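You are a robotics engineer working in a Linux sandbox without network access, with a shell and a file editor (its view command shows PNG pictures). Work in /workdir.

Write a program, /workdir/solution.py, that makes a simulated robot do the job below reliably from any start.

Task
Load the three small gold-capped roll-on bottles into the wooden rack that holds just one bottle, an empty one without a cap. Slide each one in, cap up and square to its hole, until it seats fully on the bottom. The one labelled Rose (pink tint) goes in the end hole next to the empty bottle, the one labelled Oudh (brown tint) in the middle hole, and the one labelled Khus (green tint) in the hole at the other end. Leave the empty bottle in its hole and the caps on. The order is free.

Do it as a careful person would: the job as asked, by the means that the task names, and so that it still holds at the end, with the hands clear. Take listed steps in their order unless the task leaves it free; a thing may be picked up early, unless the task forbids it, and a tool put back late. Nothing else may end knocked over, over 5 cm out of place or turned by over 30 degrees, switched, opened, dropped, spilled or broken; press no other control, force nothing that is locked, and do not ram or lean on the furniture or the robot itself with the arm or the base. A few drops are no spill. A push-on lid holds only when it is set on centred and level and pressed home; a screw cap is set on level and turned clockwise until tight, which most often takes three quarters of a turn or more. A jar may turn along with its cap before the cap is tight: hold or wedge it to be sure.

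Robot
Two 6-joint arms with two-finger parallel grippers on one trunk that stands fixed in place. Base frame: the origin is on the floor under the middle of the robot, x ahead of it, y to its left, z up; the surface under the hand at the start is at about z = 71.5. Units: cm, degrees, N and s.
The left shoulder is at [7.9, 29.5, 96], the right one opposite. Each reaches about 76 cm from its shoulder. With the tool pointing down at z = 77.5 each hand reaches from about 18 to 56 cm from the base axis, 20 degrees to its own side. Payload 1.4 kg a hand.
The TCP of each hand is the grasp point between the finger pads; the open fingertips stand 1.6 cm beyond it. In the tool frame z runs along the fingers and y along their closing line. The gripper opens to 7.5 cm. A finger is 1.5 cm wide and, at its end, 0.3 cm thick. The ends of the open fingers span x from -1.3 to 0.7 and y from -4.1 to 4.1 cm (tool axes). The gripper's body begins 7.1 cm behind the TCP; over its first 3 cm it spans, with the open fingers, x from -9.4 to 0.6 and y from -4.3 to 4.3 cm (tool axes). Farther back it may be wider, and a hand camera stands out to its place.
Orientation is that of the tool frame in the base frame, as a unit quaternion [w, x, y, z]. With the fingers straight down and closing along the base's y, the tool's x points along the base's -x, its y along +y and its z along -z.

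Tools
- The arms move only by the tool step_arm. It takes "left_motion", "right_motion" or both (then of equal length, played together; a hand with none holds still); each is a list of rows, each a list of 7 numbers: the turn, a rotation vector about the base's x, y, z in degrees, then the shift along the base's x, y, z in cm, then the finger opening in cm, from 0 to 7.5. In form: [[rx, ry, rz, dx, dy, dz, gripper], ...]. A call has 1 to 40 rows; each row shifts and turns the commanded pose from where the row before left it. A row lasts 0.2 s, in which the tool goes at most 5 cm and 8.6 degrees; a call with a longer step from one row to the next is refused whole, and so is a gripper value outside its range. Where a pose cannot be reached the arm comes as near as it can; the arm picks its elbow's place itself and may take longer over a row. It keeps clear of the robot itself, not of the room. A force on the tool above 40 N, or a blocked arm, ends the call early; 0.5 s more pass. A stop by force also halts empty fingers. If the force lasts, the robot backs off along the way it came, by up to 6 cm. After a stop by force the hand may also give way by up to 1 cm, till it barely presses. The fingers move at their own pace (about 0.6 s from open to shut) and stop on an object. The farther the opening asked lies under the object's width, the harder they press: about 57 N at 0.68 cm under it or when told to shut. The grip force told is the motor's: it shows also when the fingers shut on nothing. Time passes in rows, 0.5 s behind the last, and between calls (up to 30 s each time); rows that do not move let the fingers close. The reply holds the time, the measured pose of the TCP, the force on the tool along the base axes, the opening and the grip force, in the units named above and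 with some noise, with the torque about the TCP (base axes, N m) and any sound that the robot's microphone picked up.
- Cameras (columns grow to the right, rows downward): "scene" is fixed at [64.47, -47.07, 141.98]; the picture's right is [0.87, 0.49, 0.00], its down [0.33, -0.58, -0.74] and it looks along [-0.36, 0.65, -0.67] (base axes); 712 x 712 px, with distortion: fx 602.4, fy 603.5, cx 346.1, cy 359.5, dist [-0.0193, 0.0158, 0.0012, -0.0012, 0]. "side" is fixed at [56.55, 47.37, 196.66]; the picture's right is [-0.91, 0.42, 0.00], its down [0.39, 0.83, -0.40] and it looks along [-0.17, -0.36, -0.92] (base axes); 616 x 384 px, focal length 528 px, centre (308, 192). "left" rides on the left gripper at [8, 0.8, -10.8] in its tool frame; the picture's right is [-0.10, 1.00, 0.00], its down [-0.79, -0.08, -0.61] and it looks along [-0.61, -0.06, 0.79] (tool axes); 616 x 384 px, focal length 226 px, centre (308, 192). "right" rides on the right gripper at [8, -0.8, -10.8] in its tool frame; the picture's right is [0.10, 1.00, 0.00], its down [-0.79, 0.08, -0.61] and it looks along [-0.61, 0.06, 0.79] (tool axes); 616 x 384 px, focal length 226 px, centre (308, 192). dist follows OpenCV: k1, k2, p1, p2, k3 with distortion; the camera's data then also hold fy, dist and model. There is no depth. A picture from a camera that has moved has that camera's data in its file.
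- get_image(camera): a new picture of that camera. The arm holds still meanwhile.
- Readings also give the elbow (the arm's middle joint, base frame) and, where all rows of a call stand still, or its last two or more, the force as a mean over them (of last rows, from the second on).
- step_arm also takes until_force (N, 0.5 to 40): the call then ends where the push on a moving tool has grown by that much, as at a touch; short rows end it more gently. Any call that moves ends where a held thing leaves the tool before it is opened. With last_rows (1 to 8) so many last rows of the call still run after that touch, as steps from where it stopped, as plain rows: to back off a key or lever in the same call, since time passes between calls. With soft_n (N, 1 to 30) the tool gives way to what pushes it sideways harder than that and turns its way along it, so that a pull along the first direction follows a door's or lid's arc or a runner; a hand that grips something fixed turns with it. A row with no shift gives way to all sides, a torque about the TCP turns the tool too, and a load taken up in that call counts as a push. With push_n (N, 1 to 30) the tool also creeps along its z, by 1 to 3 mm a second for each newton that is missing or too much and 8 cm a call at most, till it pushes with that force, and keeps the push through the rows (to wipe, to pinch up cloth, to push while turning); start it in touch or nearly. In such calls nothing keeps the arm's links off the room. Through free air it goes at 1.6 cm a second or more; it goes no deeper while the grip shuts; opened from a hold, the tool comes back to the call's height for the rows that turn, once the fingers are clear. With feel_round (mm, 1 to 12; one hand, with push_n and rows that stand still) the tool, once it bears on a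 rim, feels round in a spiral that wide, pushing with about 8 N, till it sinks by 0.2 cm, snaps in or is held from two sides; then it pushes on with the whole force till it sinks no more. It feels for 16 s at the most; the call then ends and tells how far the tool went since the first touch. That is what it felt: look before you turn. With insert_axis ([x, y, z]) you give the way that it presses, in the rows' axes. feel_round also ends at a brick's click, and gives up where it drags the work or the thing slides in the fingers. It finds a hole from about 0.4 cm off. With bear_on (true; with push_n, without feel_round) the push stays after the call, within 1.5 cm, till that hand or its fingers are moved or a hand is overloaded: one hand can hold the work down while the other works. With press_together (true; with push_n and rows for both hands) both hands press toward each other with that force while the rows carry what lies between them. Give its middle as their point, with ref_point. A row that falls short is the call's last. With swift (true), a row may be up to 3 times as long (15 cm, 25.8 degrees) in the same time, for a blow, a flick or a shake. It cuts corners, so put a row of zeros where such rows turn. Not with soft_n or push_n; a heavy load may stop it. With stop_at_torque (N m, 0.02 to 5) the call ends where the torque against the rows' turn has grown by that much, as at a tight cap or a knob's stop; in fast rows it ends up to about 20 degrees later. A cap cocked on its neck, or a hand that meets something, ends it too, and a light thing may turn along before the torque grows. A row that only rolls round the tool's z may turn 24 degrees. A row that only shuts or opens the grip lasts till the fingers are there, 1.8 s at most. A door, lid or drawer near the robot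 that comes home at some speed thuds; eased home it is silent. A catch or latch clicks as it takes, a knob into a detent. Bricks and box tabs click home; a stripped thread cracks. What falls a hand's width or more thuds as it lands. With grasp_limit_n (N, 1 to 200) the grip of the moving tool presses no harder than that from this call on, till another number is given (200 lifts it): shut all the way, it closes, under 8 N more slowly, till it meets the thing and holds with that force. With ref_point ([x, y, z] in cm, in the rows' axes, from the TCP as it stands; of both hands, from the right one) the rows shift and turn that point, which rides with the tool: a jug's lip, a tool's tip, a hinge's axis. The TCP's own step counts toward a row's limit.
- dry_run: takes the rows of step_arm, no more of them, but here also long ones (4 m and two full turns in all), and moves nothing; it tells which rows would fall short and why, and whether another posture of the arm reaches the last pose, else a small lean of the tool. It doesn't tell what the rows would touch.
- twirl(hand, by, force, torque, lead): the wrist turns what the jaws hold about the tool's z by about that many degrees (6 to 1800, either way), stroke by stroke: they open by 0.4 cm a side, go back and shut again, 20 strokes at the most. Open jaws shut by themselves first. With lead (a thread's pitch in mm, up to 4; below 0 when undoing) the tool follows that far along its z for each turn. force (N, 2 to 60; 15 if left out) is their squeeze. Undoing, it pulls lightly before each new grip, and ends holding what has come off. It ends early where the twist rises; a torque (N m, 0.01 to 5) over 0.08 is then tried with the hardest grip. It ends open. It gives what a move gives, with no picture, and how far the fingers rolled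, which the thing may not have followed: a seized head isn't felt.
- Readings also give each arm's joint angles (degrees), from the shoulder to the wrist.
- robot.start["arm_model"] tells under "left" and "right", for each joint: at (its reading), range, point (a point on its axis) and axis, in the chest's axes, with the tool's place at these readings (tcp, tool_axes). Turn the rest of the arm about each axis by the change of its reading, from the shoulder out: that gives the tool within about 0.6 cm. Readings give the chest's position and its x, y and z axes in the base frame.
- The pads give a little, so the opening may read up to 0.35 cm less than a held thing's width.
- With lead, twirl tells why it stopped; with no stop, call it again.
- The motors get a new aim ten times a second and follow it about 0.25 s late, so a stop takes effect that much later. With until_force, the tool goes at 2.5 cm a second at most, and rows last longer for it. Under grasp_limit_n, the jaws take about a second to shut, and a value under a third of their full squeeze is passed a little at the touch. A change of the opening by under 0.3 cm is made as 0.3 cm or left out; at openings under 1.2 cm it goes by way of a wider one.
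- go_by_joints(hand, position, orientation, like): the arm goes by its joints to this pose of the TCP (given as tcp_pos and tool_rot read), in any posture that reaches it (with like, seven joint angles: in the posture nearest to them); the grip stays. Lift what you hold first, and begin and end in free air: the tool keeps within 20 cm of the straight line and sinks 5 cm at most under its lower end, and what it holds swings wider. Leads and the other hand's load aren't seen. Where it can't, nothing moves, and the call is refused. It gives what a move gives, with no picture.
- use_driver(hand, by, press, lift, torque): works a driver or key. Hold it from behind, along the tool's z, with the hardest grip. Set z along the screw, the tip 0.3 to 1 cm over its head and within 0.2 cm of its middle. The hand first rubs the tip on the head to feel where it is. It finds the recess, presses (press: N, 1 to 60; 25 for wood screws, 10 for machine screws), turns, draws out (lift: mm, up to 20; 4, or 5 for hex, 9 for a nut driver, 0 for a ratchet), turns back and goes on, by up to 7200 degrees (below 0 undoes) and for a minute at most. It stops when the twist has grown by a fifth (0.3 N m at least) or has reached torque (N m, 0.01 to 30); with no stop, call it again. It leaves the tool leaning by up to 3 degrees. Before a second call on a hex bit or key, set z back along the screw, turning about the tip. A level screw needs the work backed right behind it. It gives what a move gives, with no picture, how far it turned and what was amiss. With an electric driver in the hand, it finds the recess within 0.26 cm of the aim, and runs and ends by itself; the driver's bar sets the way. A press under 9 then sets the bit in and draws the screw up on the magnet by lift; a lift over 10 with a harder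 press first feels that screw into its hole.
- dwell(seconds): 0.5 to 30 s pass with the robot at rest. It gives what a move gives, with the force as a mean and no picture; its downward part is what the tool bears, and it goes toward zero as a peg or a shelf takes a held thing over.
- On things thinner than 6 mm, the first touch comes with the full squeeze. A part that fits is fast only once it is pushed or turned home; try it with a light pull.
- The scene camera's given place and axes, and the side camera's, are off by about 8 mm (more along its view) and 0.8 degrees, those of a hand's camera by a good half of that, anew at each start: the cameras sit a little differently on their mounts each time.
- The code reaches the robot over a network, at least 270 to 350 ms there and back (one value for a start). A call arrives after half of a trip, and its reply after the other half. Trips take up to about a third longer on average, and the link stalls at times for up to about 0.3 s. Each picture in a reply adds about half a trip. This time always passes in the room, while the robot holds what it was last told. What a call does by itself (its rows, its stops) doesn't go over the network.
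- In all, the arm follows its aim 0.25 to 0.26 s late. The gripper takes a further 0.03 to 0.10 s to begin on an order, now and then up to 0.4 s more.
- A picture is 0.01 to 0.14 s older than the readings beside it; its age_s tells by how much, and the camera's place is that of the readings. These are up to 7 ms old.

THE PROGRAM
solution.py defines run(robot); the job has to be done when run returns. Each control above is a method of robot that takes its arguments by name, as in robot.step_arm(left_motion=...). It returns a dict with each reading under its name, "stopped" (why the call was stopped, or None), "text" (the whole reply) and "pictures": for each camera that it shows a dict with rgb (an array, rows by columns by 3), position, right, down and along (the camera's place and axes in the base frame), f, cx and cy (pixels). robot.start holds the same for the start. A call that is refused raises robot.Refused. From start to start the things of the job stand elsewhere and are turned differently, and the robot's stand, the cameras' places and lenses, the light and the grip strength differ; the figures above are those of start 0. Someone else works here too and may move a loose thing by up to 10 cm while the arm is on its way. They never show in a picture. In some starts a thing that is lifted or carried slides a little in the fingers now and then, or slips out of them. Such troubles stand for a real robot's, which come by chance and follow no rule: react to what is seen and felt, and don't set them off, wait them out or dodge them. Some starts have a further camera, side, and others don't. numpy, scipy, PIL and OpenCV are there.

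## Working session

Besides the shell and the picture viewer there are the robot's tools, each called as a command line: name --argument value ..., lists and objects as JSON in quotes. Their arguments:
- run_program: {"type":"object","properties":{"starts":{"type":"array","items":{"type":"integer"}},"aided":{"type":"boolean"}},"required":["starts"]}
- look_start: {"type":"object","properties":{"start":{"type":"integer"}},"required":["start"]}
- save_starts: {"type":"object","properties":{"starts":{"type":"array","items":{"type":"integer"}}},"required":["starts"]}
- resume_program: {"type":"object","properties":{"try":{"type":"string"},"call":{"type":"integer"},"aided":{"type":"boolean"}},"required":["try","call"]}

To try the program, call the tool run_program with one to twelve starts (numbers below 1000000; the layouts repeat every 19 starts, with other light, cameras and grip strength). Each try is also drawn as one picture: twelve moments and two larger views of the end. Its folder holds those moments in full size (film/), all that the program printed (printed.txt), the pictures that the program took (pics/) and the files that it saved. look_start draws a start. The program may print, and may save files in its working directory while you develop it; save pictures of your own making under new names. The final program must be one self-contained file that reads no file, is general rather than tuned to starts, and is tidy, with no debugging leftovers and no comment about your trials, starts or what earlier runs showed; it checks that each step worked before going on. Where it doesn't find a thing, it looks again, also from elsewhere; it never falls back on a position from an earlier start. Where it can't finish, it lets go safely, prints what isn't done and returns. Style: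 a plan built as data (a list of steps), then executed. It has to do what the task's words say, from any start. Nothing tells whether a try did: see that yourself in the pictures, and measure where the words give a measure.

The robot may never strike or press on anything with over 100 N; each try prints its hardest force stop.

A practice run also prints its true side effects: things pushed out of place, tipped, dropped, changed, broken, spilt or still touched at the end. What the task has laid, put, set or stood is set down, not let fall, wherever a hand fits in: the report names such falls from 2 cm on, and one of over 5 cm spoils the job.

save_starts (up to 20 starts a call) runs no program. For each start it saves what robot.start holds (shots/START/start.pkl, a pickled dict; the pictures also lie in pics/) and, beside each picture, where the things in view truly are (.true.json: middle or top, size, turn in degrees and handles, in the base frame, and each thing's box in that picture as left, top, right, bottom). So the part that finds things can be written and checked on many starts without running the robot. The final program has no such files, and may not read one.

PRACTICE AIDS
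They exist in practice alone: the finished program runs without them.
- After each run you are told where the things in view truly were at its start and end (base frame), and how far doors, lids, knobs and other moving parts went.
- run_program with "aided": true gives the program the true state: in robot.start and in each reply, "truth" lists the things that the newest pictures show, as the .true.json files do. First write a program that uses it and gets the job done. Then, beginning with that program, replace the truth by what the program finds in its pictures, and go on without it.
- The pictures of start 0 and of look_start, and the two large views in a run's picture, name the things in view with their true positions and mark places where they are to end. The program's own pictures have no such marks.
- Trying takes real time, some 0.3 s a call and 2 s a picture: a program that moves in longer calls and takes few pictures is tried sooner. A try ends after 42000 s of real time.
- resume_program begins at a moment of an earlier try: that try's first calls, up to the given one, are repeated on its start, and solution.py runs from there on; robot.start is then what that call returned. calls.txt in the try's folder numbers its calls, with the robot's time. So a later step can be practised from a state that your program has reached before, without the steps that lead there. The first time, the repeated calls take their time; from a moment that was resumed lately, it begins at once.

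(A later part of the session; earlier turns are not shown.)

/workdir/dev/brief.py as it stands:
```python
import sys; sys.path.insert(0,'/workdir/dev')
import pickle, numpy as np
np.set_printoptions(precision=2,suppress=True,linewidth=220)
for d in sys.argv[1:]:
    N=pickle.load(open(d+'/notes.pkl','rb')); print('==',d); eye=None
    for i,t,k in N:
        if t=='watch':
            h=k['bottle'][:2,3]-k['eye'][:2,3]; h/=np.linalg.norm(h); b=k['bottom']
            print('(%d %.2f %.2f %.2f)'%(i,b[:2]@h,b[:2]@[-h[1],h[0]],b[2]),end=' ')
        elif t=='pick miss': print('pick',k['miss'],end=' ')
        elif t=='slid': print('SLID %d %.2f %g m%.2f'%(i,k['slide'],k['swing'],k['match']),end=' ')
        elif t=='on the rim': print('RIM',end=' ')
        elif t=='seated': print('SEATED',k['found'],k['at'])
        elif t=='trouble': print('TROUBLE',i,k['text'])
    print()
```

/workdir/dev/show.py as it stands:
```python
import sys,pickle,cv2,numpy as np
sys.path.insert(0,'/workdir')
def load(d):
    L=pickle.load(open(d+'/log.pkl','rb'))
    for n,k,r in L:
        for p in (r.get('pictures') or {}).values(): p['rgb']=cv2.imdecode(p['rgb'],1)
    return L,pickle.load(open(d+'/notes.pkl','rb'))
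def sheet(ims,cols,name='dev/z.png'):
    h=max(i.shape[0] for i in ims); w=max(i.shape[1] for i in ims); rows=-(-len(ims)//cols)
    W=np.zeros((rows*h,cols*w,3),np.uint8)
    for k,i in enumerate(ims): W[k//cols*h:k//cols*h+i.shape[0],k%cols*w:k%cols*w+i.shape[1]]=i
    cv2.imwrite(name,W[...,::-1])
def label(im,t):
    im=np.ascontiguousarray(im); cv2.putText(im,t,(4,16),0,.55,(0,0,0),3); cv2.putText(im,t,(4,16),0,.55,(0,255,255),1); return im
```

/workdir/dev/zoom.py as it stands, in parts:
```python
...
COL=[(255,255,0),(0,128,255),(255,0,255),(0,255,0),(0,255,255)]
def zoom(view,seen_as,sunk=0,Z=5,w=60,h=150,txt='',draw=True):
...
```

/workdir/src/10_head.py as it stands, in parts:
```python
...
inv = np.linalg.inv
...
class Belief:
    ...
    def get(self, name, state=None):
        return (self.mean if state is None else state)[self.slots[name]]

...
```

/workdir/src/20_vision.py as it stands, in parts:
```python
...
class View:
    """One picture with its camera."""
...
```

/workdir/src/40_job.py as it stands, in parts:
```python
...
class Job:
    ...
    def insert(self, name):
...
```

run_program --starts '[7,17,3,4,5,6,8,9]' --aided true

```text
start 7: the program ran to its end; ended at 855 s after 641 calls; force stops 1, the hardest at 44 N; side effects: none; picture: runs/008_start7/film.png
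truly, at the start (base frame, cm): labelled roll-on bottle middle [72.8, 19.1, 74.8], turned -135.0 degrees; first sales rack hole top [51.8, -2.0, 72.3], turned -135.0 degrees; labelled roll-on bottle middle [63.6, 14.1, 74.8], turned -135.0 degrees; third sales rack hole top [46.7, -7.1, 72.3], turned -135.0 degrees; labelled roll-on bottle middle [58.7, 4.9, 74.8], turned -135.0 degrees; fifth sales rack hole top [41.6, -12.2, 72.3], turned -135.0 degrees; roll-on bottle middle [49.2, -4.5, 75.6], turned -135.0 degrees; sales rack middle [46.7, -7.1, 73.0], turned -135.0 degrees; tester card middle [44.5, -36.1, 71.5], turned -131.0 degrees; gold cap middle [58.7, 4.9, 78.1], turned -135.0 degrees; gold cap middle [63.6, 14.1, 78.1], turned -135.0 degrees; tester card middle [38.2, -43.8, 71.5], turned -140.0 degrees; felt pen middle [65.4, -14.3, 71.9], turned -37.0 degrees; syringe plunger middle [69.8, -19.8, 72.4], slid to -0.0 (shut 0.0, open 5.8); gold cap middle [72.8, 19.1, 78.1], turned -135.0 degrees; syringe middle [71.2, -18.6, 72.4], turned -141.0 degrees
truly, at the end (base frame, cm): labelled roll-on bottle middle [51.8, -2.0, 75.6], turned -122.0 degrees; first sales rack hole top [51.9, -2.0, 72.3], turned -135.0 degrees; labelled roll-on bottle middle [46.9, -7.3, 75.6], turned -136.0 degrees; third sales rack hole top [46.8, -7.1, 72.3], turned -135.0 degrees; labelled roll-on bottle middle [41.8, -12.3, 75.6], turned -135.0 degrees; fifth sales rack hole top [41.7, -12.2, 72.3], turned -135.0 degrees; roll-on bottle middle [49.4, -4.5, 75.6], turned -137.0 degrees; small glass beaker middle [29.0, -54.4, 74.4], turned -135.0 degrees; sponge middle [22.3, -64.0, 72.8]; tester card middle [38.2, -43.8, 71.5], turned -140.0 degrees; small steel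 funnel middle [39.2, -58.3, 73.5], turned -135.0 degrees; tester card middle [44.5, -36.1, 71.5], turned -131.0 degrees; kitchen scale middle [12.7, -77.1, 72.4], turned -135.0 degrees
truly, parts that move: syringe plunger slides from 0 (shut) to 58 (open) mm: -0 at the start, -0 to -0 on the way, -0 at the end; atomiser button slides from 0 (shut) to 6 (open) mm: -0 at the start, -0 to -0 on the way, -0 at the end
   ## call 22 stopped: stopped in row 15 (left hand): the force on the tool passed its limit at 44 N (the readings are from after the stop); the commanded pose is now the measured one ['t: 47.6', 'stops so far: 1, the hardest at 44 N', 'stopped in row 15 (left hand): the force on the tool passed its limit at 44 N (the readings are from after the stop); the commanded pose is now the measured one']
find the bottles: the left arm was stopped: stopped in row 15 (left hand): the force on the tool passed its limit at 44 N (the readings are from after the stop); the commanded pose is now the measured one
Khus: left hand, tilt 30, heading -46
load Khus: the fingers do not get round its cap
Khus: left hand, tilt 30, heading -46
Oudh: left hand, tilt 34, heading -36
Rose: left hand, tilt 50, heading -20
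load Rose: the fingers do not get round its cap
Rose: left hand, tilt 50, heading -10
load Rose: it does not go into its hole
load Rose: it does not go into its hole
Done.

start 17: the program ran to its end; ended at 185 s after 117 calls; force stops 0; side effects: none; picture: runs/008_start17/film.png
truly, at the start (base frame, cm): labelled roll-on bottle middle [65.8, 19.1, 74.8], turned -135.0 degrees; first sales rack hole top [44.7, -2.0, 72.3], turned -135.0 degrees; labelled roll-on bottle middle [56.6, 14.2, 74.8], turned -135.0 degrees; third sales rack hole top [39.6, -7.1, 72.3], turned -135.0 degrees; labelled roll-on bottle middle [51.6, 5.0, 74.8], turned -135.0 degrees; fifth sales rack hole top [34.5, -12.2, 72.3], turned -135.0 degrees; roll-on bottle middle [42.1, -4.5, 75.6], turned -135.0 degrees; sales rack middle [39.6, -7.1, 73.0], turned -135.0 degrees; gold cap middle [51.6, 5.0, 78.1], turned -135.0 degrees; gold cap middle [56.6, 14.2, 78.1], turned -135.0 degrees; tester card middle [37.5, -36.1, 71.5], turned -131.0 degrees; felt pen middle [58.4, -14.3, 71.9], turned -37.0 degrees; tester card middle [31.1, -43.8, 71.5], turned -140.0 degrees; gold cap middle [65.8, 19.1, 78.1], turned -135.0 degrees; syringe plunger middle [62.7, -19.8, 72.4], slid to -0.0 (shut 0.0, open 5.8); syringe middle [64.2, -18.6, 72.4], turned -141.0 degrees
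truly, at the end (base frame, cm): labelled roll-on bottle middle [44.9, -2.2, 75.6], turned -137.0 degrees; first sales rack hole top [44.7, -2.0, 72.3], turned -135.0 degrees; labelled roll-on bottle middle [39.8, -7.3, 75.6], turned -135.0 degrees; third sales rack hole top [39.7, -7.1, 72.3], turned -135.0 degrees; labelled roll-on bottle middle [34.7, -12.4, 75.6], turned -135.0 degrees; fifth sales rack hole top [34.6, -12.2, 72.3], turned -135.0 degrees; roll-on bottle middle [42.2, -4.6, 75.6], turned -135.0 degrees; small glass beaker middle [21.9, -54.4, 74.4], turned -135.0 degrees; tester card middle [31.1, -43.8, 71.5], turned -140.0 degrees; small steel funnel middle [32.2, -58.3, 73.5], turned -135.0 degrees; atomiser button middle [35.4, -69.3, 81.3], slid to -0.0 (shut 0.0, open 0.6); sponge middle [15.2, -64.0, 72.8]; tester card middle [37.5, -36.1, 71.5], turned -131.0 degrees; rose water atomiser middle [35.4, -69.3, 75.8], turned -135.0 degrees; gold cap middle [34.7, -12.4, 78.9], turned -135.0 degrees; oil pump middle [36.1, -87.7, 90.4], slid to -0.0 (shut 0.0, open 1.3)
truly, parts that move: syringe plunger slides from 0 (shut) to 58 (open) mm: -0 at the start, -0 to -0 on the way, -0 at the end; atomiser button slides from 0 (shut) to 6 (open) mm: -0 at the start, -0 to -0 on the way, -0 at the end; oil pump slides from 0 (shut) to 13 (open) mm: -0 at the start, -0 to -0 on the way, -0 at the end
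Khus: left hand, tilt 30, heading -49
Oudh: left hand, tilt 30, heading -48
Rose: left hand, tilt 34, heading -30
Done.

start 3: the program ran to its end; ended at 222 s after 144 calls; force stops 0; side effects: none; picture: runs/008_start3/film.png
truly, at the start (base frame, cm): labelled roll-on bottle middle [62.2, 8.5, 74.8], turned -135.0 degrees; first sales rack hole top [41.2, -12.6, 72.3], turned -135.0 degrees; labelled roll-on bottle middle [53.0, 3.5, 74.8], turned -135.0 degrees; third sales rack hole top [36.1, -17.7, 72.3], turned -135.0 degrees; labelled roll-on bottle middle [48.1, -5.7, 74.8], turned -135.0 degrees; fifth sales rack hole top [31.0, -22.8, 72.3], turned -135.0 degrees; roll-on bottle middle [38.6, -15.1, 75.6], turned -135.0 degrees; sales rack middle [36.1, -17.7, 73.0], turned -135.0 degrees; gold cap middle [48.1, -5.7, 78.1], turned -135.0 degrees; felt pen middle [54.8, -25.0, 71.9], turned -37.0 degrees; gold cap middle [53.0, 3.5, 78.1], turned -135.0 degrees; tester card middle [33.9, -46.7, 71.5], turned -131.0 degrees; syringe plunger middle [59.2, -30.4, 72.4], slid to -0.0 (shut 0.0, open 5.8); syringe middle [60.6, -29.3, 72.4], turned -141.0 degrees
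truly, at the end (base frame, cm): labelled roll-on bottle middle [41.5, -12.8, 75.6], turned -134.0 degrees; first sales rack hole top [41.4, -12.8, 72.3], turned -136.0 degrees; labelled roll-on bottle middle [36.3, -18.0, 75.6], turned -136.0 degrees; third sales rack hole top [36.2, -17.8, 72.3], turned -136.0 degrees; labelled roll-on bottle middle [31.2, -22.9, 75.6], turned -136.0 degrees; fifth sales rack hole top [31.1, -22.8, 72.3], turned -136.0 degrees; roll-on bottle middle [38.8, -15.3, 75.6], turned -136.0 degrees; tester card middle [27.6, -54.4, 71.5], turned -140.0 degrees; tester card middle [33.9, -46.7, 71.5], turned -131.0 degrees; small glass beaker middle [18.4, -65.1, 74.4], turned -135.0 degrees; gold cap middle [31.2, -22.9, 78.9], turned -136.0 degrees; small steel funnel middle [28.6, -68.9, 73.5], turned -135.0 degrees; gold cap middle [36.3, -18.0, 78.9], turned -136.0 degrees; atomiser button middle [31.8, -79.9, 81.3], slid to -0.0 (shut 0.0, open 0.6); sponge middle [11.7, -74.6, 72.8]; roll-on bottle middle [62.7, -52.4, 87.8], turned -115.0 degrees
truly, parts that move: syringe plunger slides from 0 (shut) to 58 (open) mm: -0 at the start, -0 to -0 on the way, -0 at the end; atomiser button slides from 0 (shut) to 6 (open) mm: -0 at the start, -0 to -0 on the way, -0 at the end
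Khus: left hand, tilt 30, heading -41
Oudh: left hand, tilt 30, heading -50
Rose: left hand, tilt 30, heading -22
Done.

start 4: the program ran to its end; ended at 1145 s after 894 calls; force stops 0; side effects: none; picture: runs/008_start4/film.png
truly, at the start (base frame, cm): labelled roll-on bottle middle [55.2, 8.5, 74.8], turned -135.0 degrees; first sales rack hole top [34.1, -12.6, 72.3], turned -135.0 degrees; labelled roll-on bottle middle [46.0, 3.5, 74.8], turned -135.0 degrees; third sales rack hole top [29.0, -17.7, 72.3], turned -135.0 degrees; labelled roll-on bottle middle [41.0, -5.7, 74.8], turned -135.0 degrees; fifth sales rack hole top [23.9, -22.8, 72.3], turned -135.0 degrees; roll-on bottle middle [31.5, -15.1, 75.6], turned -135.0 degrees; sales rack middle [29.0, -17.7, 73.0], turned -135.0 degrees; gold cap middle [41.0, -5.7, 78.1], turned -135.0 degrees; felt pen middle [47.7, -25.0, 71.9], turned -37.0 degrees; syringe plunger middle [52.1, -30.4, 72.4], slid to -0.0 (shut 0.0, open 5.8); syringe middle [53.5, -29.3, 72.4], turned -141.0 degrees; gold cap middle [46.0, 3.5, 78.1], turned -135.0 degrees; tester card middle [26.9, -46.7, 71.5], turned -131.0 degrees; roller plug middle [57.0, -14.5, 72.5], turned 62.0 degrees; roll-on bottle middle [55.7, -52.4, 87.8], turned -115.0 degrees
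truly, at the end (base frame, cm): labelled roll-on bottle middle [34.1, -12.7, 75.6], turned -136.0 degrees; first sales rack hole top [34.0, -12.5, 72.3], turned -136.0 degrees; labelled roll-on bottle middle [28.8, -17.7, 75.6], turned -134.0 degrees; third sales rack hole top [28.8, -17.5, 72.3], turned -136.0 degrees; labelled roll-on bottle middle [17.5, -16.3, 72.4], turned -21.0 degrees; fifth sales rack hole top [23.6, -22.5, 72.3], turned -136.0 degrees; roll-on bottle middle [31.4, -15.0, 75.6], turned -136.0 degrees; tester card middle [26.9, -46.7, 71.5], turned -131.0 degrees; tester card middle [20.5, -54.4, 71.5], turned -140.0 degrees; small glass beaker middle [11.3, -65.1, 74.4], turned -135.0 degrees; small steel funnel middle [21.6, -68.9, 73.5], turned -135.0 degrees; roll-on bottle middle [55.7, -52.4, 87.8], turned -115.0 degrees; gold cap middle [28.8, -17.7, 78.9], turned -134.0 degrees; atomiser button middle [24.7, -79.9, 81.3], slid to -0.0 (shut 0.0, open 0.6); black screw cap middle [60.0, -52.0, 85.8], turned -135.0 degrees; rose water atomiser middle [24.7, -79.9, 75.8], turned -135.0 degrees
truly, parts that move: syringe plunger slides from 0 (shut) to 58 (open) mm: -0 at the start, -0 to -0 on the way, -0 at the end; atomiser button slides from 0 (shut) to 6 (open) mm: -0 at the start, -0 to -0 on the way, -0 at the end
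Khus: left hand, tilt 30, heading -54
load Khus: it does not reach the bottom
load Khus: it does not reach the bottom
load Khus: it does not go into its hole
load Khus: it does not go into its hole
Oudh: left hand, tilt 30, heading -42
Rose: left hand, tilt 30, heading -42
load Rose: it does not go into its hole
load Rose: it does not go into its hole
Not done: load Khus

start 5: the program ran to its end; ended at 221 s after 120 calls; force stops 0; side effects: none; picture: runs/008_start5/film.png
truly, at the start (base frame, cm): labelled roll-on bottle middle [62.2, 15.6, 74.8], turned -135.0 degrees; first sales rack hole top [41.2, -5.5, 72.3], turned -135.0 degrees; labelled roll-on bottle middle [53.0, 10.6, 74.8], turned -135.0 degrees; third sales rack hole top [36.1, -10.6, 72.3], turned -135.0 degrees; labelled roll-on bottle middle [48.1, 1.4, 74.8], turned -135.0 degrees; fifth sales rack hole top [31.0, -15.7, 72.3], turned -135.0 degrees; roll-on bottle middle [38.6, -8.1, 75.6], turned -135.0 degrees; sales rack middle [36.1, -10.6, 73.0], turned -135.0 degrees; gold cap middle [48.1, 1.4, 78.1], turned -135.0 degrees; gold cap middle [53.0, 10.6, 78.1], turned -135.0 degrees; felt pen middle [54.8, -17.9, 71.9], turned -37.0 degrees; tester card middle [33.9, -39.6, 71.5], turned -131.0 degrees; syringe plunger middle [59.2, -23.3, 72.4], slid to -0.0 (shut 0.0, open 5.8); gold cap middle [62.2, 15.6, 78.1], turned -135.0 degrees; syringe middle [60.6, -22.2, 72.4], turned -141.0 degrees; roller plug middle [64.0, -7.4, 72.5], turned 62.0 degrees
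truly, at the end (base frame, cm): labelled roll-on bottle middle [62.2, 15.6, 74.8], turned -135.0 degrees; first sales rack hole top [41.2, -5.6, 72.3], turned -134.0 degrees; labelled roll-on bottle middle [36.2, -10.6, 75.6], turned -135.0 degrees; third sales rack hole top [36.1, -10.7, 72.3], turned -134.0 degrees; labelled roll-on bottle middle [31.1, -16.1, 75.6], turned -137.0 degrees; fifth sales rack hole top [31.1, -15.8, 72.3], turned -134.0 degrees; roll-on bottle middle [38.7, -8.1, 75.6], turned -134.0 degrees; small glass beaker middle [18.4, -58.0, 74.4], turned -135.0 degrees; tester card middle [27.6, -47.4, 71.5], turned -140.0 degrees; tester card middle [33.9, -39.6, 71.5], turned -131.0 degrees; small steel funnel middle [28.6, -61.9, 73.5], turned -135.0 degrees; atomiser button middle [31.8, -72.8, 81.3], slid to -0.0 (shut 0.0, open 0.6); sponge middle [11.7, -67.5, 72.8]; rose water atomiser middle [31.8, -72.8, 75.8], turned -135.0 degrees; gold cap middle [31.1, -16.1, 78.9], turned -137.0 degrees; roll-on bottle middle [62.7, -45.3, 87.8], turned -115.0 degrees
truly, parts that move: syringe plunger slides from 0 (shut) to 58 (open) mm: -0 at the start, -0 to -0 on the way, -0 at the end; atomiser button slides from 0 (shut) to 6 (open) mm: -0 at the start, -0 to -0 on the way, -0 at the end
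Khus: left hand, tilt 30, heading -45
Oudh: left hand, tilt 30, heading -43
Rose: left hand, tilt 30, heading -45
load Rose: it is not where it was
Rose: left hand, tilt 30, heading -45
load Rose: it is not where it was
Rose: left hand, tilt 30, heading -45
load Rose: it is not where it was
Rose: left hand, tilt 30, heading -45
load Rose: it is not where it was
Not done: load Rose

start 6: the program ran to its end; ended at 183 s after 123 calls; force stops 0; side effects: none; picture: runs/008_start6/film.png
truly, at the start (base frame, cm): labelled roll-on bottle middle [65.8, 19.1, 74.8], turned -135.0 degrees; first sales rack hole top [44.7, -2.0, 72.3], turned -135.0 degrees; labelled roll-on bottle middle [56.6, 14.1, 74.8], turned -135.0 degrees; third sales rack hole top [39.6, -7.1, 72.3], turned -135.0 degrees; labelled roll-on bottle middle [51.6, 4.9, 74.8], turned -135.0 degrees; fifth sales rack hole top [34.5, -12.2, 72.3], turned -135.0 degrees; roll-on bottle middle [42.1, -4.5, 75.6], turned -135.0 degrees; sales rack middle [39.6, -7.1, 73.0], turned -135.0 degrees; gold cap middle [51.6, 4.9, 78.1], turned -135.0 degrees; tester card middle [37.5, -36.1, 71.5], turned -131.0 degrees; felt pen middle [58.4, -14.3, 71.9], turned -37.0 degrees; gold cap middle [56.6, 14.1, 78.1], turned -135.0 degrees; syringe plunger middle [62.7, -19.8, 72.4], slid to -0.0 (shut 0.0, open 5.8); tester card middle [31.1, -43.8, 71.5], turned -140.0 degrees; syringe middle [64.2, -18.6, 72.4], turned -141.0 degrees; roller plug middle [67.6, -3.9, 72.5], turned 62.0 degrees
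truly, at the end (base frame, cm): labelled roll-on bottle middle [44.9, -2.1, 75.6], turned -136.0 degrees; first sales rack hole top [44.7, -2.0, 72.3], turned -135.0 degrees; labelled roll-on bottle middle [39.7, -7.2, 75.6], turned -130.0 degrees; third sales rack hole top [39.6, -7.1, 72.3], turned -135.0 degrees; labelled roll-on bottle middle [34.6, -12.2, 75.6], turned -135.0 degrees; fifth sales rack hole top [34.5, -12.2, 72.3], turned -135.0 degrees; roll-on bottle middle [42.2, -4.5, 75.6], turned -135.0 degrees; small glass beaker middle [21.9, -54.4, 74.4], turned -135.0 degrees; tester card middle [31.1, -43.8, 71.5], turned -140.0 degrees; small steel funnel middle [32.2, -58.3, 73.5], turned -135.0 degrees; atomiser button middle [35.4, -69.3, 81.3], slid to -0.0 (shut 0.0, open 0.6); sponge middle [15.2, -64.0, 72.8]; tester card middle [37.5, -36.1, 71.5], turned -131.0 degrees; rose water atomiser middle [35.4, -69.3, 75.8], turned -135.0 degrees; gold cap middle [34.6, -12.2, 78.9], turned -135.0 degrees; oil pump middle [36.1, -87.8, 90.4], slid to -0.0 (shut 0.0, open 1.3)
truly, parts that move: syringe plunger slides from 0 (shut) to 58 (open) mm: -0 at the start, -0 to -0 on the way, -0 at the end; atomiser button slides from 0 (shut) to 6 (open) mm: -0 at the start, -0 to -0 on the way, -0 at the end; oil pump slides from 0 (shut) to 13 (open) mm: -0 at the start, -0 to -0 on the way, -0 at the end
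Khus: left hand, tilt 30, heading -49
Oudh: left hand, tilt 30, heading -48
Rose: left hand, tilt 34, heading -41
Done.

start 8: the program ran to its end; ended at 208 s after 133 calls; force stops 0; side effects: none; picture: runs/008_start8/film.png
truly, at the start (base frame, cm): labelled roll-on bottle middle [62.2, 22.6, 74.8], turned -135.0 degrees; first sales rack hole top [41.2, 1.6, 72.3], turned -135.0 degrees; labelled roll-on bottle middle [53.0, 17.7, 74.8], turned -135.0 degrees; third sales rack hole top [36.1, -3.5, 72.3], turned -135.0 degrees; labelled roll-on bottle middle [48.1, 8.5, 74.8], turned -135.0 degrees; fifth sales rack hole top [31.0, -8.6, 72.3], turned -135.0 degrees; roll-on bottle middle [38.6, -1.0, 75.6], turned -135.0 degrees; sales rack middle [36.1, -3.5, 73.0], turned -135.0 degrees; gold cap middle [48.1, 8.5, 78.1], turned -135.0 degrees; gold cap middle [53.0, 17.7, 78.1], turned -135.0 degrees; tester card middle [33.9, -32.5, 71.5], turned -131.0 degrees; gold cap middle [62.2, 22.6, 78.1], turned -135.0 degrees; felt pen middle [54.8, -10.8, 71.9], turned -37.0 degrees; tester card middle [27.6, -40.3, 71.5], turned -140.0 degrees; syringe plunger middle [59.2, -16.2, 72.4], slid to -0.0 (shut 0.0, open 5.8); syringe middle [60.6, -15.1, 72.4], turned -141.0 degrees
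truly, at the end (base frame, cm): labelled roll-on bottle middle [41.4, 1.4, 75.6], turned -136.0 degrees; first sales rack hole top [41.2, 1.5, 72.3], turned -135.0 degrees; labelled roll-on bottle middle [36.3, -3.8, 75.6], turned -135.0 degrees; third sales rack hole top [36.2, -3.6, 72.3], turned -135.0 degrees; labelled roll-on bottle middle [31.1, -9.0, 75.6], turned -135.0 degrees; fifth sales rack hole top [31.1, -8.8, 72.3], turned -135.0 degrees; roll-on bottle middle [38.7, -1.1, 75.6], turned -135.0 degrees; small glass beaker middle [18.4, -50.9, 74.4], turned -135.0 degrees; atomiser button middle [31.8, -65.8, 81.3], slid to -0.0 (shut 0.0, open 0.6); small steel funnel middle [28.6, -54.8, 73.5], turned -135.0 degrees; tester card middle [27.6, -40.3, 71.5], turned -140.0 degrees; sponge middle [11.7, -60.4, 72.8]; rose water atomiser middle [31.8, -65.8, 75.8], turned -135.0 degrees; tester card middle [33.9, -32.5, 71.5], turned -131.0 degrees; oil pump middle [32.6, -84.2, 90.4], slid to -0.0 (shut 0.0, open 1.3); glass stirring rod middle [41.4, -77.4, 77.5], turned -135.0 degrees
truly, parts that move: syringe plunger slides from 0 (shut) to 58 (open) mm: -0 at the start, -0 to -0 on the way, -0 at the end; atomiser button slides from 0 (shut) to 6 (open) mm: -0 at the start, -0 to -0 on the way, -0 at the end; oil pump slides from 0 (shut) to 13 (open) mm: -0 at the start, -0 to -0 on the way, -0 at the end
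Khus: left hand, tilt 30, heading -47
Oudh: left hand, tilt 30, heading -44
Rose: left hand, tilt 30, heading -37
Done.

start 9: the program ran to its end; ended at 245 s after 165 calls; force stops 0; side effects: none; picture: runs/008_start9/film.png
truly, at the start (base frame, cm): labelled roll-on bottle middle [65.8, 4.9, 74.8], turned -135.0 degrees; first sales rack hole top [44.7, -16.1, 72.3], turned -135.0 degrees; labelled roll-on bottle middle [56.6, 0.0, 74.8], turned -135.0 degrees; third sales rack hole top [39.6, -21.2, 72.3], turned -135.0 degrees; labelled roll-on bottle middle [51.6, -9.2, 74.8], turned -135.0 degrees; fifth sales rack hole top [34.5, -26.3, 72.3], turned -135.0 degrees; roll-on bottle middle [42.1, -18.7, 75.6], turned -135.0 degrees; sales rack middle [39.6, -21.2, 73.0], turned -135.0 degrees; gold cap middle [51.6, -9.2, 78.1], turned -135.0 degrees; gold cap middle [56.6, 0.0, 78.1], turned -135.0 degrees; felt pen middle [58.4, -28.5, 71.9], turned -37.0 degrees
truly, at the end (base frame, cm): labelled roll-on bottle middle [45.0, -16.6, 75.6], turned -136.0 degrees; first sales rack hole top [44.9, -16.4, 72.3], turned -136.0 degrees; labelled roll-on bottle middle [39.8, -21.5, 75.6], turned -139.0 degrees; third sales rack hole top [39.7, -21.4, 72.3], turned -136.0 degrees; labelled roll-on bottle middle [34.6, -26.7, 75.6], turned -136.0 degrees; fifth sales rack hole top [34.6, -26.4, 72.3], turned -136.0 degrees; roll-on bottle middle [42.3, -18.9, 75.6], turned -136.0 degrees; tester card middle [31.1, -58.0, 71.5], turned -140.0 degrees; gold cap middle [34.6, -26.7, 78.9], turned -136.0 degrees; tester card middle [37.5, -50.2, 71.5], turned -131.0 degrees; small glass beaker middle [21.9, -68.6, 74.4], turned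 -135.0 degrees; gold cap middle [39.8, -21.5, 78.9], turned -139.0 degrees; small steel funnel middle [32.2, -72.5, 73.5], turned -135.0 degrees; sales rack middle [39.7, -21.4, 73.0], turned -136.0 degrees; sponge middle [15.2, -78.1, 72.8]; atomiser button middle [35.4, -83.4, 81.3], slid to -0.0 (shut 0.0, open 0.6)
truly, parts that move: syringe plunger slides from 0 (shut) to 58 (open) mm: -0 at the start, -0 to -0 on the way, -0 at the end; atomiser button slides from 0 (shut) to 6 (open) mm: -0 at the start, -0 to -0 on the way, -0 at the end
Khus: left hand, tilt 38, heading -52
Oudh: left hand, tilt 34, heading -41
Rose: left hand, tilt 42, heading -43
Done.
```

```bash
cd /workdir && python3 dev/notes.py runs/008_start7 0 45 | cut -c1-330; python3 - <<'E'
import sys; sys.path.insert(0,'/workdir/dev')
from show import *
np.set_printoptions(precision=2,suppress=True,linewidth=200)
L,N=load('runs/008_start7')
for i in range(17,27):
    n,k,r=L[i]
    if n=='step_arm':
        print(i,len(k.get('left_motion',[])),r['left_tcp_pos'],r['left_joint angles'],r['left_contact_force'],r['stopped'])
print(np.array(L[22][1]['left_motion']))
print(L[22][2]['text'])
E
```

```text
6 search rack agree=[0.97 0.78 0.8 ] seen=[220 220 220] surprise=1.43
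9 rack 0.95/220 s1.5 e[1. 1.]
12 rack 0.97/220 s1.9 e[1. 1.]
15 rack 1.00/220 s1.5 e[1. 1.] | glitter [ 2.    2.19  2.08 10.48  2.21]
19 guess score=1.04 at=[58.75  4.5  71.5 ] axis=[0. 0. 1.] | bottle 0.90/63 [1.   0.9  1.   1.   0.71] s2.9 [58.73  4.52 71.45] | tint tint=[ 0.29 -0.47] at=[58.73  4.52 71.45]
21 guess score=0.96 at=[63.75 13.75 71.5 ] axis=[0. 0. 1.] | bottle 0.89/63 [1.   0.81 1.   1.   0.79] s2.5 [63.73 13.81 71.44] | tint tint=[-0.18 -0.8 ] at=[63.73 13.81 71.44]
22 trouble text=the left arm was stopped: stopped in row 15 (left hand): the force on the tool passed its limit at 44 N (the readings are from after the stop); the commanded pose is now the measured one
27 guess score=0.95 at=[63.75 13.5  71.5 ] axis=[0. 0. 1.] | bottle 0.87/63 [1.   0.81 1.   1.   0.71] s2.6 [63.62 13.61 71.44] | tint tint=[-0.19 -0.79] at=[63.62 13.61 71.44]
29 guess score=1.02 at=[58.75  4.5  71.5 ] axis=[0. 0. 1.] | bottle 0.87/63 [1.   0.76 0.93 1.   0.86] s3.2 [58.71  4.47 71.44] | tint tint=[ 0.32 -0.46] at=[58.71  4.47 71.44]
31 guess score=1.07 at=[73.25 18.5  71.5 ] axis=[0. 0. 1.] | bottle 0.90/63 [1.   0.86 0.93 1.   0.86] s3.1 [72.96 18.65 71.44] | tint tint=[-0.25 -0.24] at=[72.96 18.65 71.44]
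33 rack 0.95/220 s1.9 e[1. 1.] | bottle 0.87/63 [1.   0.9  1.   1.   0.57] s3.1 [58.77  4.41 71.38]
35 rack 0.96/187 s1.8 e[1.] | bottle 0.83/63 [1.   0.9  1.   1.   0.36] s3.2 [58.74  4.37 71.38]
37 rack 0.95/184 s2.3 e[1.] | bottle 0.86/63 [1.   0.95 1.   1.   0.43] s2.9 [58.72  4.38 71.42] | pick miss miss=[-0.03 -0.    0.56]
39 rack 0.94/164 s1.7 e[1.] | bottle 0.86/63 [1.   1.   1.   1.   0.36] s2.9 [58.71  4.38 71.42] | pick miss miss=[ 1.42 -0.26  0.59]
41 rack 0.94/177 s3.0 e[1.] | bottle 0.83/63 [0.86 0.95 0.93 1.   0.43] s3.2 [58.73  4.4  71.42] | pick miss miss=[ 0.64 -0.04  0.44]
43 rack 0.95/174 s1.8 e[1.] | bottle 0.87/63 [0.86 0.95 1.   1.   0.57] s2.8 [58.72  4.39 71.42] | pick miss miss=[ 0.66 -0.11  0.5 ]
45 rack 0.95/172 s1.9 e[1.] | bottle 0.83/63 [0.86 0.95 1.   1.   0.36] s2.9 [58.73  4.4  71.43] | pick miss miss=[ 0.65 -0.14  0.45]
18 25 [56.5, 7.75, 87.66] [24.2, 56.1, 0.0, 46.3, 52.8, 91.5, 0.7] [1.1, -0.2, 1.4] None
20 8 [61.1, 16.8, 85.94] [13.7, 66.5, 0.0, 30.0, 60.3, 90.9, 0.5] [12.8, -3.2, -0.6] None
22 15 [56.61, 23.11, 72.54] [5.8, 85.2, 0.0, 22.0, 68.1, 84.4, 2.0] [-3.6, 0.3, 2.6] stopped in row 15 (left hand): the force on the tool passed its limit at 44 N (the readings are from after the stop); the commanded pose is now the measured one
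23 9 [56.01, 23.4, 85.81] [6.0, 64.7, 0.0, 32.5, 73.6, 85.8, 1.9] [-5.4, 1.2, -1.5] None
24 20 [22.98, 47.05, 100.84] [-40.4, 0.1, 0.0, 97.8, 80.0, 90.9, -23.4] [1.6, -0.5, -1.3] None
26 24 [61.44, 16.81, 87.34] [14.0, 65.0, 0.0, 29.9, 60.1, 92.0, 0.3] [-4.7, 1.2, -0.5] None
[[ 0.31  1.28  0.01 -0.36  0.06  1.02  7.5 ]
 [-0.14 -3.11  1.68  1.59  1.51  0.    7.5 ]
 [-0.68 -3.73  1.51  1.77  1.24  0.04  7.5 ]
 [-0.29 -0.62  1.78  0.93  1.36 -1.39  7.5 ]
 [-0.6  -1.24  1.54  1.04  1.25 -1.09  7.5 ]
 [ 0.77  5.72 -0.   -2.3   0.31 -3.09  7.5 ]
 [ 0.77  5.72 -0.   -2.3   0.31 -3.09  7.5 ]
 [ 0.77  5.72 -0.   -2.3   0.31 -3.09  7.5 ]
 [ 0.77  5.72 -0.   -2.3   0.31 -3.09  7.5 ]
 [ 0.77  5.72 -0.   -2.3   0.31 -3.09  7.5 ]
 [ 0.77  5.72 -0.   -2.3   0.31 -3.09  7.5 ]
 [ 0.77  5.72 -0.   -2.3   0.31 -3.09  7.5 ]
 [ 0.88  6.56 -0.   -3.42  0.46 -2.06  7.5 ]
 [ 0.88  6.56 -0.   -3.42  0.46 -2.06  7.5 ]
 [ 0.88  6.56 -0.   -3.42  0.46 -2.06  7.5 ]]
t: 47.6
left_tcp_pos: [56.61, 23.11, 72.54]
left_tool_rot: [0.038, 0.034, 0.997, -0.052]
left_contact_force: [-3.6, 0.3, 2.6]
left_torque: [-0.04, -0.08, -0.03]
left_grip_width: 7.49
left_grasp_force: 0.1
left_joint angles: [5.8, 85.2, 0.0, 22.0, 68.1, 84.4, 2.0]
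left_elbow: [34.2, 27.18, 98.19]
right_tcp_pos: [22.9, -47.23, 99.5]
right_tool_rot: [-0.005, 0.149, 0.989, -0.004]
right_contact_force: [-0.6, -0.1, -0.2]
right_torque: [0.01, 0.0, 0.0]
right_grip_width: 7.49
right_grasp_force: 0.0
right_joint angles: [-40.9, 2.1, 0.0, 99.1, 79.0, 90.7, -23.7]
right_elbow: [8.32, -32.0, 122.4]
left joints allow a turn about the tool's z of: [120.0, -120.0]
chest position: [-0.02, 0.0, 96.01]
chest axes: [[1.0, 0.0001, 0.0001], [-0.0001, 1.0, 0.0001], [-0.0001, -0.0001, 1.0]]
stops so far: 1, the hardest at 44 N
stopped in row 15 (left hand): the force on the tool passed its limit at 44 N (the readings are from after the stop); the commanded pose is now the measured one
```

```bash
cd /workdir && python3 dev/brief.py runs/008_start4 | cut -c1-2500 | head -5; python3 dev/notes.py runs/008_start4 24 60 | cut -c1-250; python3 dev/notes.py runs/008_start5 95 125 | cut -c1-420
```

```text
== runs/008_start4
pick [ 0.04 -0.06  0.06] (35 -3.31 -0.34 6.64) (38 -0.36 -0.01 1.71) (40 -0.75 0.11 0.53) (42 -0.32 0.06 0.55) (44 -0.28 0.06 0.54) (46 -0.26 0.06 0.55) (48 -0.26 0.05 0.55) (50 -0.26 0.05 0.55) (52 -0.26 0.05 0.54) (54 -0.15 0.01 -0.55) (56 0.08 0.01 -0.59) (58 0.07 0.00 -0.59) (60 0.08 0.01 -0.60) (62 0.07 0.02 -0.61) (64 0.07 0.03 -0.62) (66 0.06 0.03 -0.64) TROUBLE 66 it does not reach the bottom
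(69 -3.28 -0.07 6.53) (72 -0.06 -0.15 1.89) (74 -0.47 0.02 0.66) (76 -0.23 0.04 0.66) (78 -0.14 0.01 -0.50) (80 -0.14 0.01 -0.51) (82 -0.06 0.08 -0.61) (84 -0.08 0.02 -0.62) (86 -0.08 0.02 -0.62) (88 -0.08 0.02 -0.63) (90 -0.08 0.02 -0.63) (92 -0.08 0.02 -0.63) TROUBLE 92 it does not reach the bottom
(95 -3.22 -0.26 6.78) (98 -0.18 -0.04 2.07) (100 -0.46 0.02 0.85) (102 -0.55 0.09 0.33) (104 -0.26 0.16 0.28) (106 -0.05 0.03 0.41) (108 0.15 -0.02 0.11) (110 0.25 -0.06 0.11) RIM (112 -0.43 -0.01 1.83) (114 -0.28 0.12 1.16) (116 -0.36 0.12 0.42) (118 -0.27 -0.04 0.39) (120 -0.20 0.03 -0.46) (122 -0.19 0.04 -0.47) RIM (124 -0.13 0.07 1.59) (126 0.02 0.02 1.17) (128 -0.09 0.01 0.51) (130 0.12 -0.01 0.12) (132 0.14 -0.01 0.12) RIM (134 -0.26 0.15 2.00) (136 0.01 0.00 1.53) (138 -0.32 -0.06 0.48) (140 -0.26 0.01 0.48) (142 -0.13 0.13 -0.44) (144 -0.14 0.12 -0.47) RIM (146 0.10 0.02 1.76) (148 0.10 0.11 0.95) (150 0.15 -0.03 0.96) (152 0.16 -0.03 0.85) (154 0.07 -0.02 0.66) (156 0.52 -0.21 0.14) (158 0.61 -0.21 0.13) RIM (160 -0.66 0.15 1.42) (162 -0.65 0.26 0.81) (164 -0.84 0.17 0.12) (166 0.01 -0.16 0.48) (168 -0.73 0.30 0.27) (170 -0.52 0.20 0.33) (172 -0.46 0.20 0.11) (174 -0.43 0.19 0.11) RIM (176 0.12 0.08 2.17) (178 0.35 0.00 1.71) (180 0.12 0.05 0.73) (182 0.11 0.06 0.69) (184 0.17 -0.03 0.57) (186 0.16 -0.02 0.57) (188 0.22 -0.02 0.57) (190 0.49 -0.06 0.13) (192 0.60 -0.12 0.13) RIM (194 -0.14 0.29 2.39) (196 -0.42 0.08 1.38) (198 0.09 -0.08 1.21) (200 0.02 0.01 1.07) (202 0.04 -0.01 0.89) (204 -0.03 0.01 0.87) (206 -0.04 0.03 0.93) (208 -0.01 0.00 0.96) (210 -0.07 0.09 -0.34) (212 0.07 -0.00 -0.30) RIM TROUBLE 212 it does not go into its hole
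(215 -3.08 -0.15 7.29) (218 0.08 -0.12 2.58) (220 -0.34 0.08 1.39) (222 -0.31 0.08 0.93) (224 -0.31 0.07 0.92) (226 -0.23 0.05 0.93) (228 -0.13 0.01 0.95) (230 -0.21 0.08 0.92) (232 -0.23 0.06 0.92) (234 -0.03 -0.00 -0.17) (236 -0.03 0.02 -0.17) RIM (238 -0.54 0.11 1.87) (240 -0.29 -0.02 1.69) (242 0.10 -0.04 1.39) (244 0.11 0.04 1.18) (246 0.02 -0.00 1.04) (248 -0.08 0.01 0.91) (250 -0.00 0.01 0.95) (252 0.01 0.01 0.93) (254 0.06 -0.02 -0.13) (256 0.06 -0.01 -0.01) RIM (258 -0.10 0.24 1.95) (260 0.33 -0.00 1.95) (262 0.11 -0.18 1.37) (264 0.06 -0.06 1.19) (266 0.16 0.02 1.18) (268 -0.04 0.05 1.10) (270 -0.00 -0.04 0.94) (272 -0.18 0.00 0.93) (274 0.25 -0.06 0.14) (276 0.34 -0.17 0.13) RIM (278 -0.40 0.07 1.90) (280 -0.50 0.12 1.60) (282 -0.27 0.05 1.19) (284 -0.28 0.04 1.08) (286 -0.17 0.01 1.09) (288 -0.16 -0.00 1.07) (290 -0.26 0.03 1.05) (292 -0.18 0.03 1.07) (294 -0.16 -0.01 -0.00) (296 0.04 -0.02 0.02) RIM (298 0.05 -0.10 1.62) (300 0.29 -0.03 1.60) (302 0.25 -0.04 1.10) (304 0.26 -0.04 1.14) (306 0.38 -0.07 1.20) (308 0.29 -0.07 1.07) (310 0.16 -0.04 0.89) (312 0.16 -0.06 0.85) (314 0.12 -0.12 -0.11) (316 -0.03 -0.05 -0.08) RIM (318 -0.62 0.21 1.69) (320 -0.87 0.23 1.51) (322 -0.32 0.01 1.19) (324 -0.49 0.05 1.03) (326 -0.34 0.04 1.05) (328 -0.26 0.02 1.09) (330 -0.18 0.01 1.19) (332 -0.40 0.02 0.92) (334 0.08 -0.12 0.33) (336 -0.11 -0.03 -0.15) RIM (338 0.53 -0.12 2.16) (340 0.43 -0.10 1.94) (342 0.81 -0.19 1.74) (344 0.57 -0.13 0.96) (346 0.53 -0.10 0.94) (348 0.51 -0.10 0.91) (350 0.45 -0.09 0.77) (352 0.38 -0.09 0.77) (354 0.69 -0.17 0.11) (356 0.80 -0.22 0.11) RIM (358 0.12 -0.03 1.93) (360 -0.47 -0.04 1.21) (362 0.01 0.01 1.01) (364 -0.10 0.02 0.86) (366 -0.11 0.03 0.84) (368 0.19 -0.03 0.10) (370 0.32 -0.13 0.10) RIM TROUBLE 370 it does not go into its hole

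25 rack 0.97/220 s2.0 e[1. 1.] | bottle 0.87/63 [0.86 0.9  1.   1.   0.64] s3.0 [42.43 -5.24 71.43]
27 rack 0.95/217 s1.8 e[1. 1.] | bottle 0.81/63 [0.43 0.9  0.93 1.   0.64] s3.5 [42.41 -5.23 71.44]
29 rack 0.94/208 s1.8 e[1.] | bottle 0.71/63 [0.14 0.86 1.   1.   0.36] s3.8 [42.39 -5.21 71.47] | pick miss miss=[ 0.04 -0.06  0.06]
31 bottle 0.77/44 [0.33 1.   0.93 1.   0.58] s3.0 [42.38 -5.18 71.47]
33 held m0.97 sl-0.00 0.86/44 s2.7 [-0.04 -0.    6.37 29.74 -0.01]
35 held m0.90 sl-0.00 0.82/44 s2.7 [-0.02  0.01  6.36 29.74 -0.05] | rack 0.94/203 s1.8 e[1.] | BOTTOM [-2.    2.66  6.64]
38 held m0.94 sl-0.00 0.91/44 s2.7 [-0.01  0.01  6.34 29.71 -0.04] | rack 0.91/196 s1.6 e[1.] | BOTTOM [-0.2   0.3   1.71]
40 held m0.94 sl-0.00 0.86/44 s2.7 [-0.01  0.01  6.35 29.74 -0.05] | rack 0.91/208 s2.5 e[1.] | BOTTOM [-0.3   0.69  0.53]
42 held m0.94 sl-0.00 0.89/44 s2.8 [-0.    0.01  6.34 29.72 -0.04] | rack 0.90/204 s1.7 e[1.] | BOTTOM [-0.11  0.3   0.55]
44 held m0.94 sl-0.00 0.89/44 s2.6 [ 0.01  0.01  6.34 29.72 -0.04] | rack 0.89/203 s1.6 e[1.] | BOTTOM [-0.09  0.27  0.54]
46 held m0.94 sl-0.00 0.93/44 s2.6 [ 0.01  0.01  6.33 29.7  -0.05] | rack 0.89/203 s1.8 e[1.] | BOTTOM [-0.09  0.25  0.55]
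48 held m0.93 sl-0.00 0.89/44 s2.7 [ 0.02  0.01  6.33 29.69 -0.03] | rack 0.90/203 s1.8 e[1.] | BOTTOM [-0.09  0.25  0.55]
50 held m0.93 sl-0.00 0.89/44 s2.5 [ 0.02  0.01  6.33 29.68 -0.07] | rack 0.90/203 s1.8 e[1.] | BOTTOM [-0.09  0.25  0.55]
52 held m0.93 sl-0.00 0.89/44 s2.6 [ 0.02  0.01  6.32 29.68 -0.09] | rack 0.89/203 s1.9 e[1.] | BOTTOM [-0.09  0.25  0.54]
54 held m0.93 sl-0.00 0.86/44 s2.8 [ 0.02  0.02  6.33 29.69 -0.09] | rack 0.91/205 s1.7 e[1.] | BOTTOM [-0.07  0.13 -0.55]
56 held m0.93 sl-0.00 0.80/44 s2.7 [ 0.02  0.02  6.33 29.7  -0.08] | rack 0.92/202 s2.1 e[1.] | BOTTOM [ 0.05 -0.07 -0.59]
58 held m0.93 sl-0.00 0.89/44 s2.6 [ 0.02  0.02  6.33 29.73 -0.09] | rack 0.91/202 s1.6 e[1.] | BOTTOM [ 0.04 -0.06 -0.59]
60 held m0.93 sl-0.00 0.86/44 s2.6 [ 0.02  0.01  6.33 29.74 -0.09] | rack 0.92/202 s1.7 e[1.] | BOTTOM [ 0.05 -0.06 -0.6 ]

95 guess score=0.8 at=[62.   15.25 71.5 ] axis=[0. 0. 1.] | bottle 0.68/63 [0.71 0.48 0.64 1.   0.86] s3.1 [62.09 15.11 71.42] | tint tint=[-0.25 -0.19] at=[62.09 15.11 71.42]
97 rack 1.00/28 s1.4 e[] | bottle 0.51/63 [0.29 0.38 0.5  1.   0.57] s4.1 [62.23 15.19 71.35] | guess score=1.0 at=[62.34 15.11 71.5 ] axis=[0. 0. 1.] | bottle 0.51/63 [0.29 0.38 0.5  1.   0.57] s4.0 [62.3  15.24 71.42] | guess score=0.02 at=[59.84 13.36 71.5 ] axis=[0. 0. 1.] | guess score=0.0 at=[59.09 16.36 71.5 ] axis=[0. 0. 1.] | guess score=0.0 at=[64.59 17.36 71.5 ] axis=[0. 0. 1.] | guess score=1.0 at=[62.34 
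102 guess score=0.86 at=[62.25 15.25 71.5 ] axis=[0. 0. 1.] | bottle 0.67/63 [1.   0.43 0.57 1.   0.79] s3.4 [62.14 15.21 71.42] | tint tint=[-0.26 -0.19] at=[62.14 15.21 71.42]
104 rack 1.00/29 s1.6 e[] | bottle 0.60/63 [0.71 0.43 0.64 1.   0.57] s3.9 [62.22 15.28 71.35]
106 rack 0.00/0 s0.0 e[] | bottle 0.62/63 [1.   0.67 0.57 1.   0.21] s4.1 [62.21 15.2  71.35]
108 rack 0.00/0 s0.0 e[] | bottle 0.70/63 [1.   0.71 0.57 1.   0.5 ] s3.9 [62.24 15.16 71.35] | pick miss miss=[0.1  0.02 0.36]
110 rack 0.00/0 s0.0 e[] | bottle 0.57/63 [1.   0.62 0.21 0.57 0.64] s3.9 [62.23 15.15 71.35] | pick miss miss=[-0.42  0.26 -0.26]
112 rack 0.00/0 s0.0 e[] | bottle 0.56/63 [1.   0.62 0.07 0.86 0.57] s3.6 [62.25 15.16 71.35] | pick miss miss=[-0.4   0.23 -0.34]
114 rack 0.00/0 s0.0 e[] | bottle 0.59/63 [1.   0.57 0.21 0.86 0.64] s3.7 [62.27 15.15 71.34] | pick miss miss=[-0.49  0.27 -0.3 ]
116 rack 0.00/0 s0.0 e[] | bottle 0.57/63 [1.   0.62 0.21 0.57 0.64] s3.8 [62.3  15.14 71.35] | pick miss miss=[-0.36  0.18 -0.16]
118 rack 0.00/0 s0.0 e[] | bottle 0.52/63 [1.   0.57 0.29 0.29 0.57] s3.9 [62.31 15.13 71.35] | guess score=0.84 at=[61.8  15.64 71.5 ] axis=[0. 0. 1.] | bottle 0.27/63 [0.14 0.   0.64 0.   0.5 ] s3.7 [61.73 15.68 71.43] | guess score=0.11 at=[63.05 12.64 71.5 ] axis=[0. 0. 1.] | guess score=-0.04 at=[59.3  17.39 71.5 ] axis=[0. 0. 1.] | guess score=-0.1 at=[65.3  17.89 71.5 ] axis=[0. 0. 1.] | guess score=0.84 at=[6
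```

```bash
cd /workdir && python3 - <<'E'
import sys; sys.path.insert(0,'/workdir/dev')
from show import *
import zoom as Z, solution as S
np.set_printoptions(precision=2,suppress=True,linewidth=200)
L,N=load('runs/008_start4')
for i in (53,55,57,63,221,231,233):
    n,k,r=L[i]
    print(i,np.array(k['left_motion']).sum(0)[:6],r['left_tcp_pos'],r['left_joint angles'],r['left_contact_force'],r['left_elbow'],[l for l in r['text'].split('\n') if not l.startswith(('left_','right','chest'))])
print(L[0][2]['arm_model']['left']['range'])
ims=[label(L[58][2]['pictures']['left']['rgb'],'4 58')]
L,N=load('runs/008_start5')
zs=[]
for i in (97,104,110,118):
    k=[q for j,u,q in N if j==i and u=='bottle'][0]
    Z.COL.append((255,255,255))
    zs.append(Z.zoom(S.View(L[i][2]['pictures']['left']),S.inv(k['eye'])@k['bottle'],txt=str(i)))
sheet(zs,4,'dev/z2.png')
E
ls runs/008_start4/film
```

```text
53 [ 0.8   0.58  0.58 -0.07  0.07 -1.94] [24.22, -22.9, 81.06] [72.1, 56.6, 0.0, 61.5, 34.0, 96.6, 11.5] [-0.2, -1.0, 3.7] [13.4, 7.1, 110.51] ['t: 85.3', "left joints allow a turn about the tool's z of: [50.0, 0.0]"]
55 [-0.58 -0.19  0.    0.13 -0.39 -1.09] [24.31, -23.11, 80.94] [72.1, 57.0, 0.0, 61.1, 33.6, 96.6, 11.2] [-0.4, 4.0, 5.0] [13.39, 6.98, 110.39] ['t: 88.3', "left joints allow a turn about the tool's z of: [40.0, 0.0]"]
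57 [ 0.03  0.02  0.03 -0.04  0.12  0.82] [24.34, -23.1, 80.97] [72.0, 56.9, 0.0, 61.1, 33.6, 96.6, 11.1] [-0.9, 2.3, 3.7] [13.39, 6.98, 110.39] ['t: 90.7', "left joints allow a turn about the tool's z of: [50.0, 0.0]"]
63 [ 0.03  0.04  0.06 -0.01  0.01 -0.02] [24.33, -23.12, 80.96] [72.0, 57.0, 0.0, 61.1, 33.7, 96.6, 11.1] [0.2, 0.5, 3.5] [13.39, 6.98, 110.39] ['t: 97.9', "left joints allow a turn about the tool's z of: [50.0, 0.0]"]
221 [-0.6   0.    0.35  0.06 -0.28 -0.29] [23.98, -22.41, 82.5] [72.0, 53.5, 0.0, 64.2, 33.8, 96.1, 11.9] [-1.0, 3.7, 1.0] [13.2, 7.9, 111.7] ['t: 292.5', "left joints allow a turn about the tool's z of: [60.0, -100.0]"]
231 [-0.14  0.36  0.72 -0.06 -0.01 -0.02] [23.93, -22.51, 82.49] [72.1, 53.5, 0.0, 64.2, 33.6, 96.2, 11.8] [-1.5, 1.2, 1.5] [13.08, 7.91, 111.7] ['t: 303.6', "left joints allow a turn about the tool's z of: [60.0, -100.0]"]
233 [ 0.32  0.23  0.22 -0.   -0.05 -1.36] [24.0, -22.68, 81.41] [72.0, 54.8, 0.0, 64.4, 32.1, 96.2, 12.1] [0.4, -0.5, 1.8] [13.28, 7.61, 111.19] ['t: 306.8', "left joints allow a turn about the tool's z of: [50.0, 0.0]"]
[[-148.0, 173.0], [-88.0, 118.0], [0.0, 0.0], [2.0, 175.0], [-88.0, 88.0], [2.0, 178.0], [-118.0, 118.0]]
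00_0s.png
01_40s.png
02_77s.png
03_129s.png
04_183s.png
05_287s.png
06_396s.png
07_577s.png
08_677s.png
09_836s.png
10_977s.png
11_1145s.png
```

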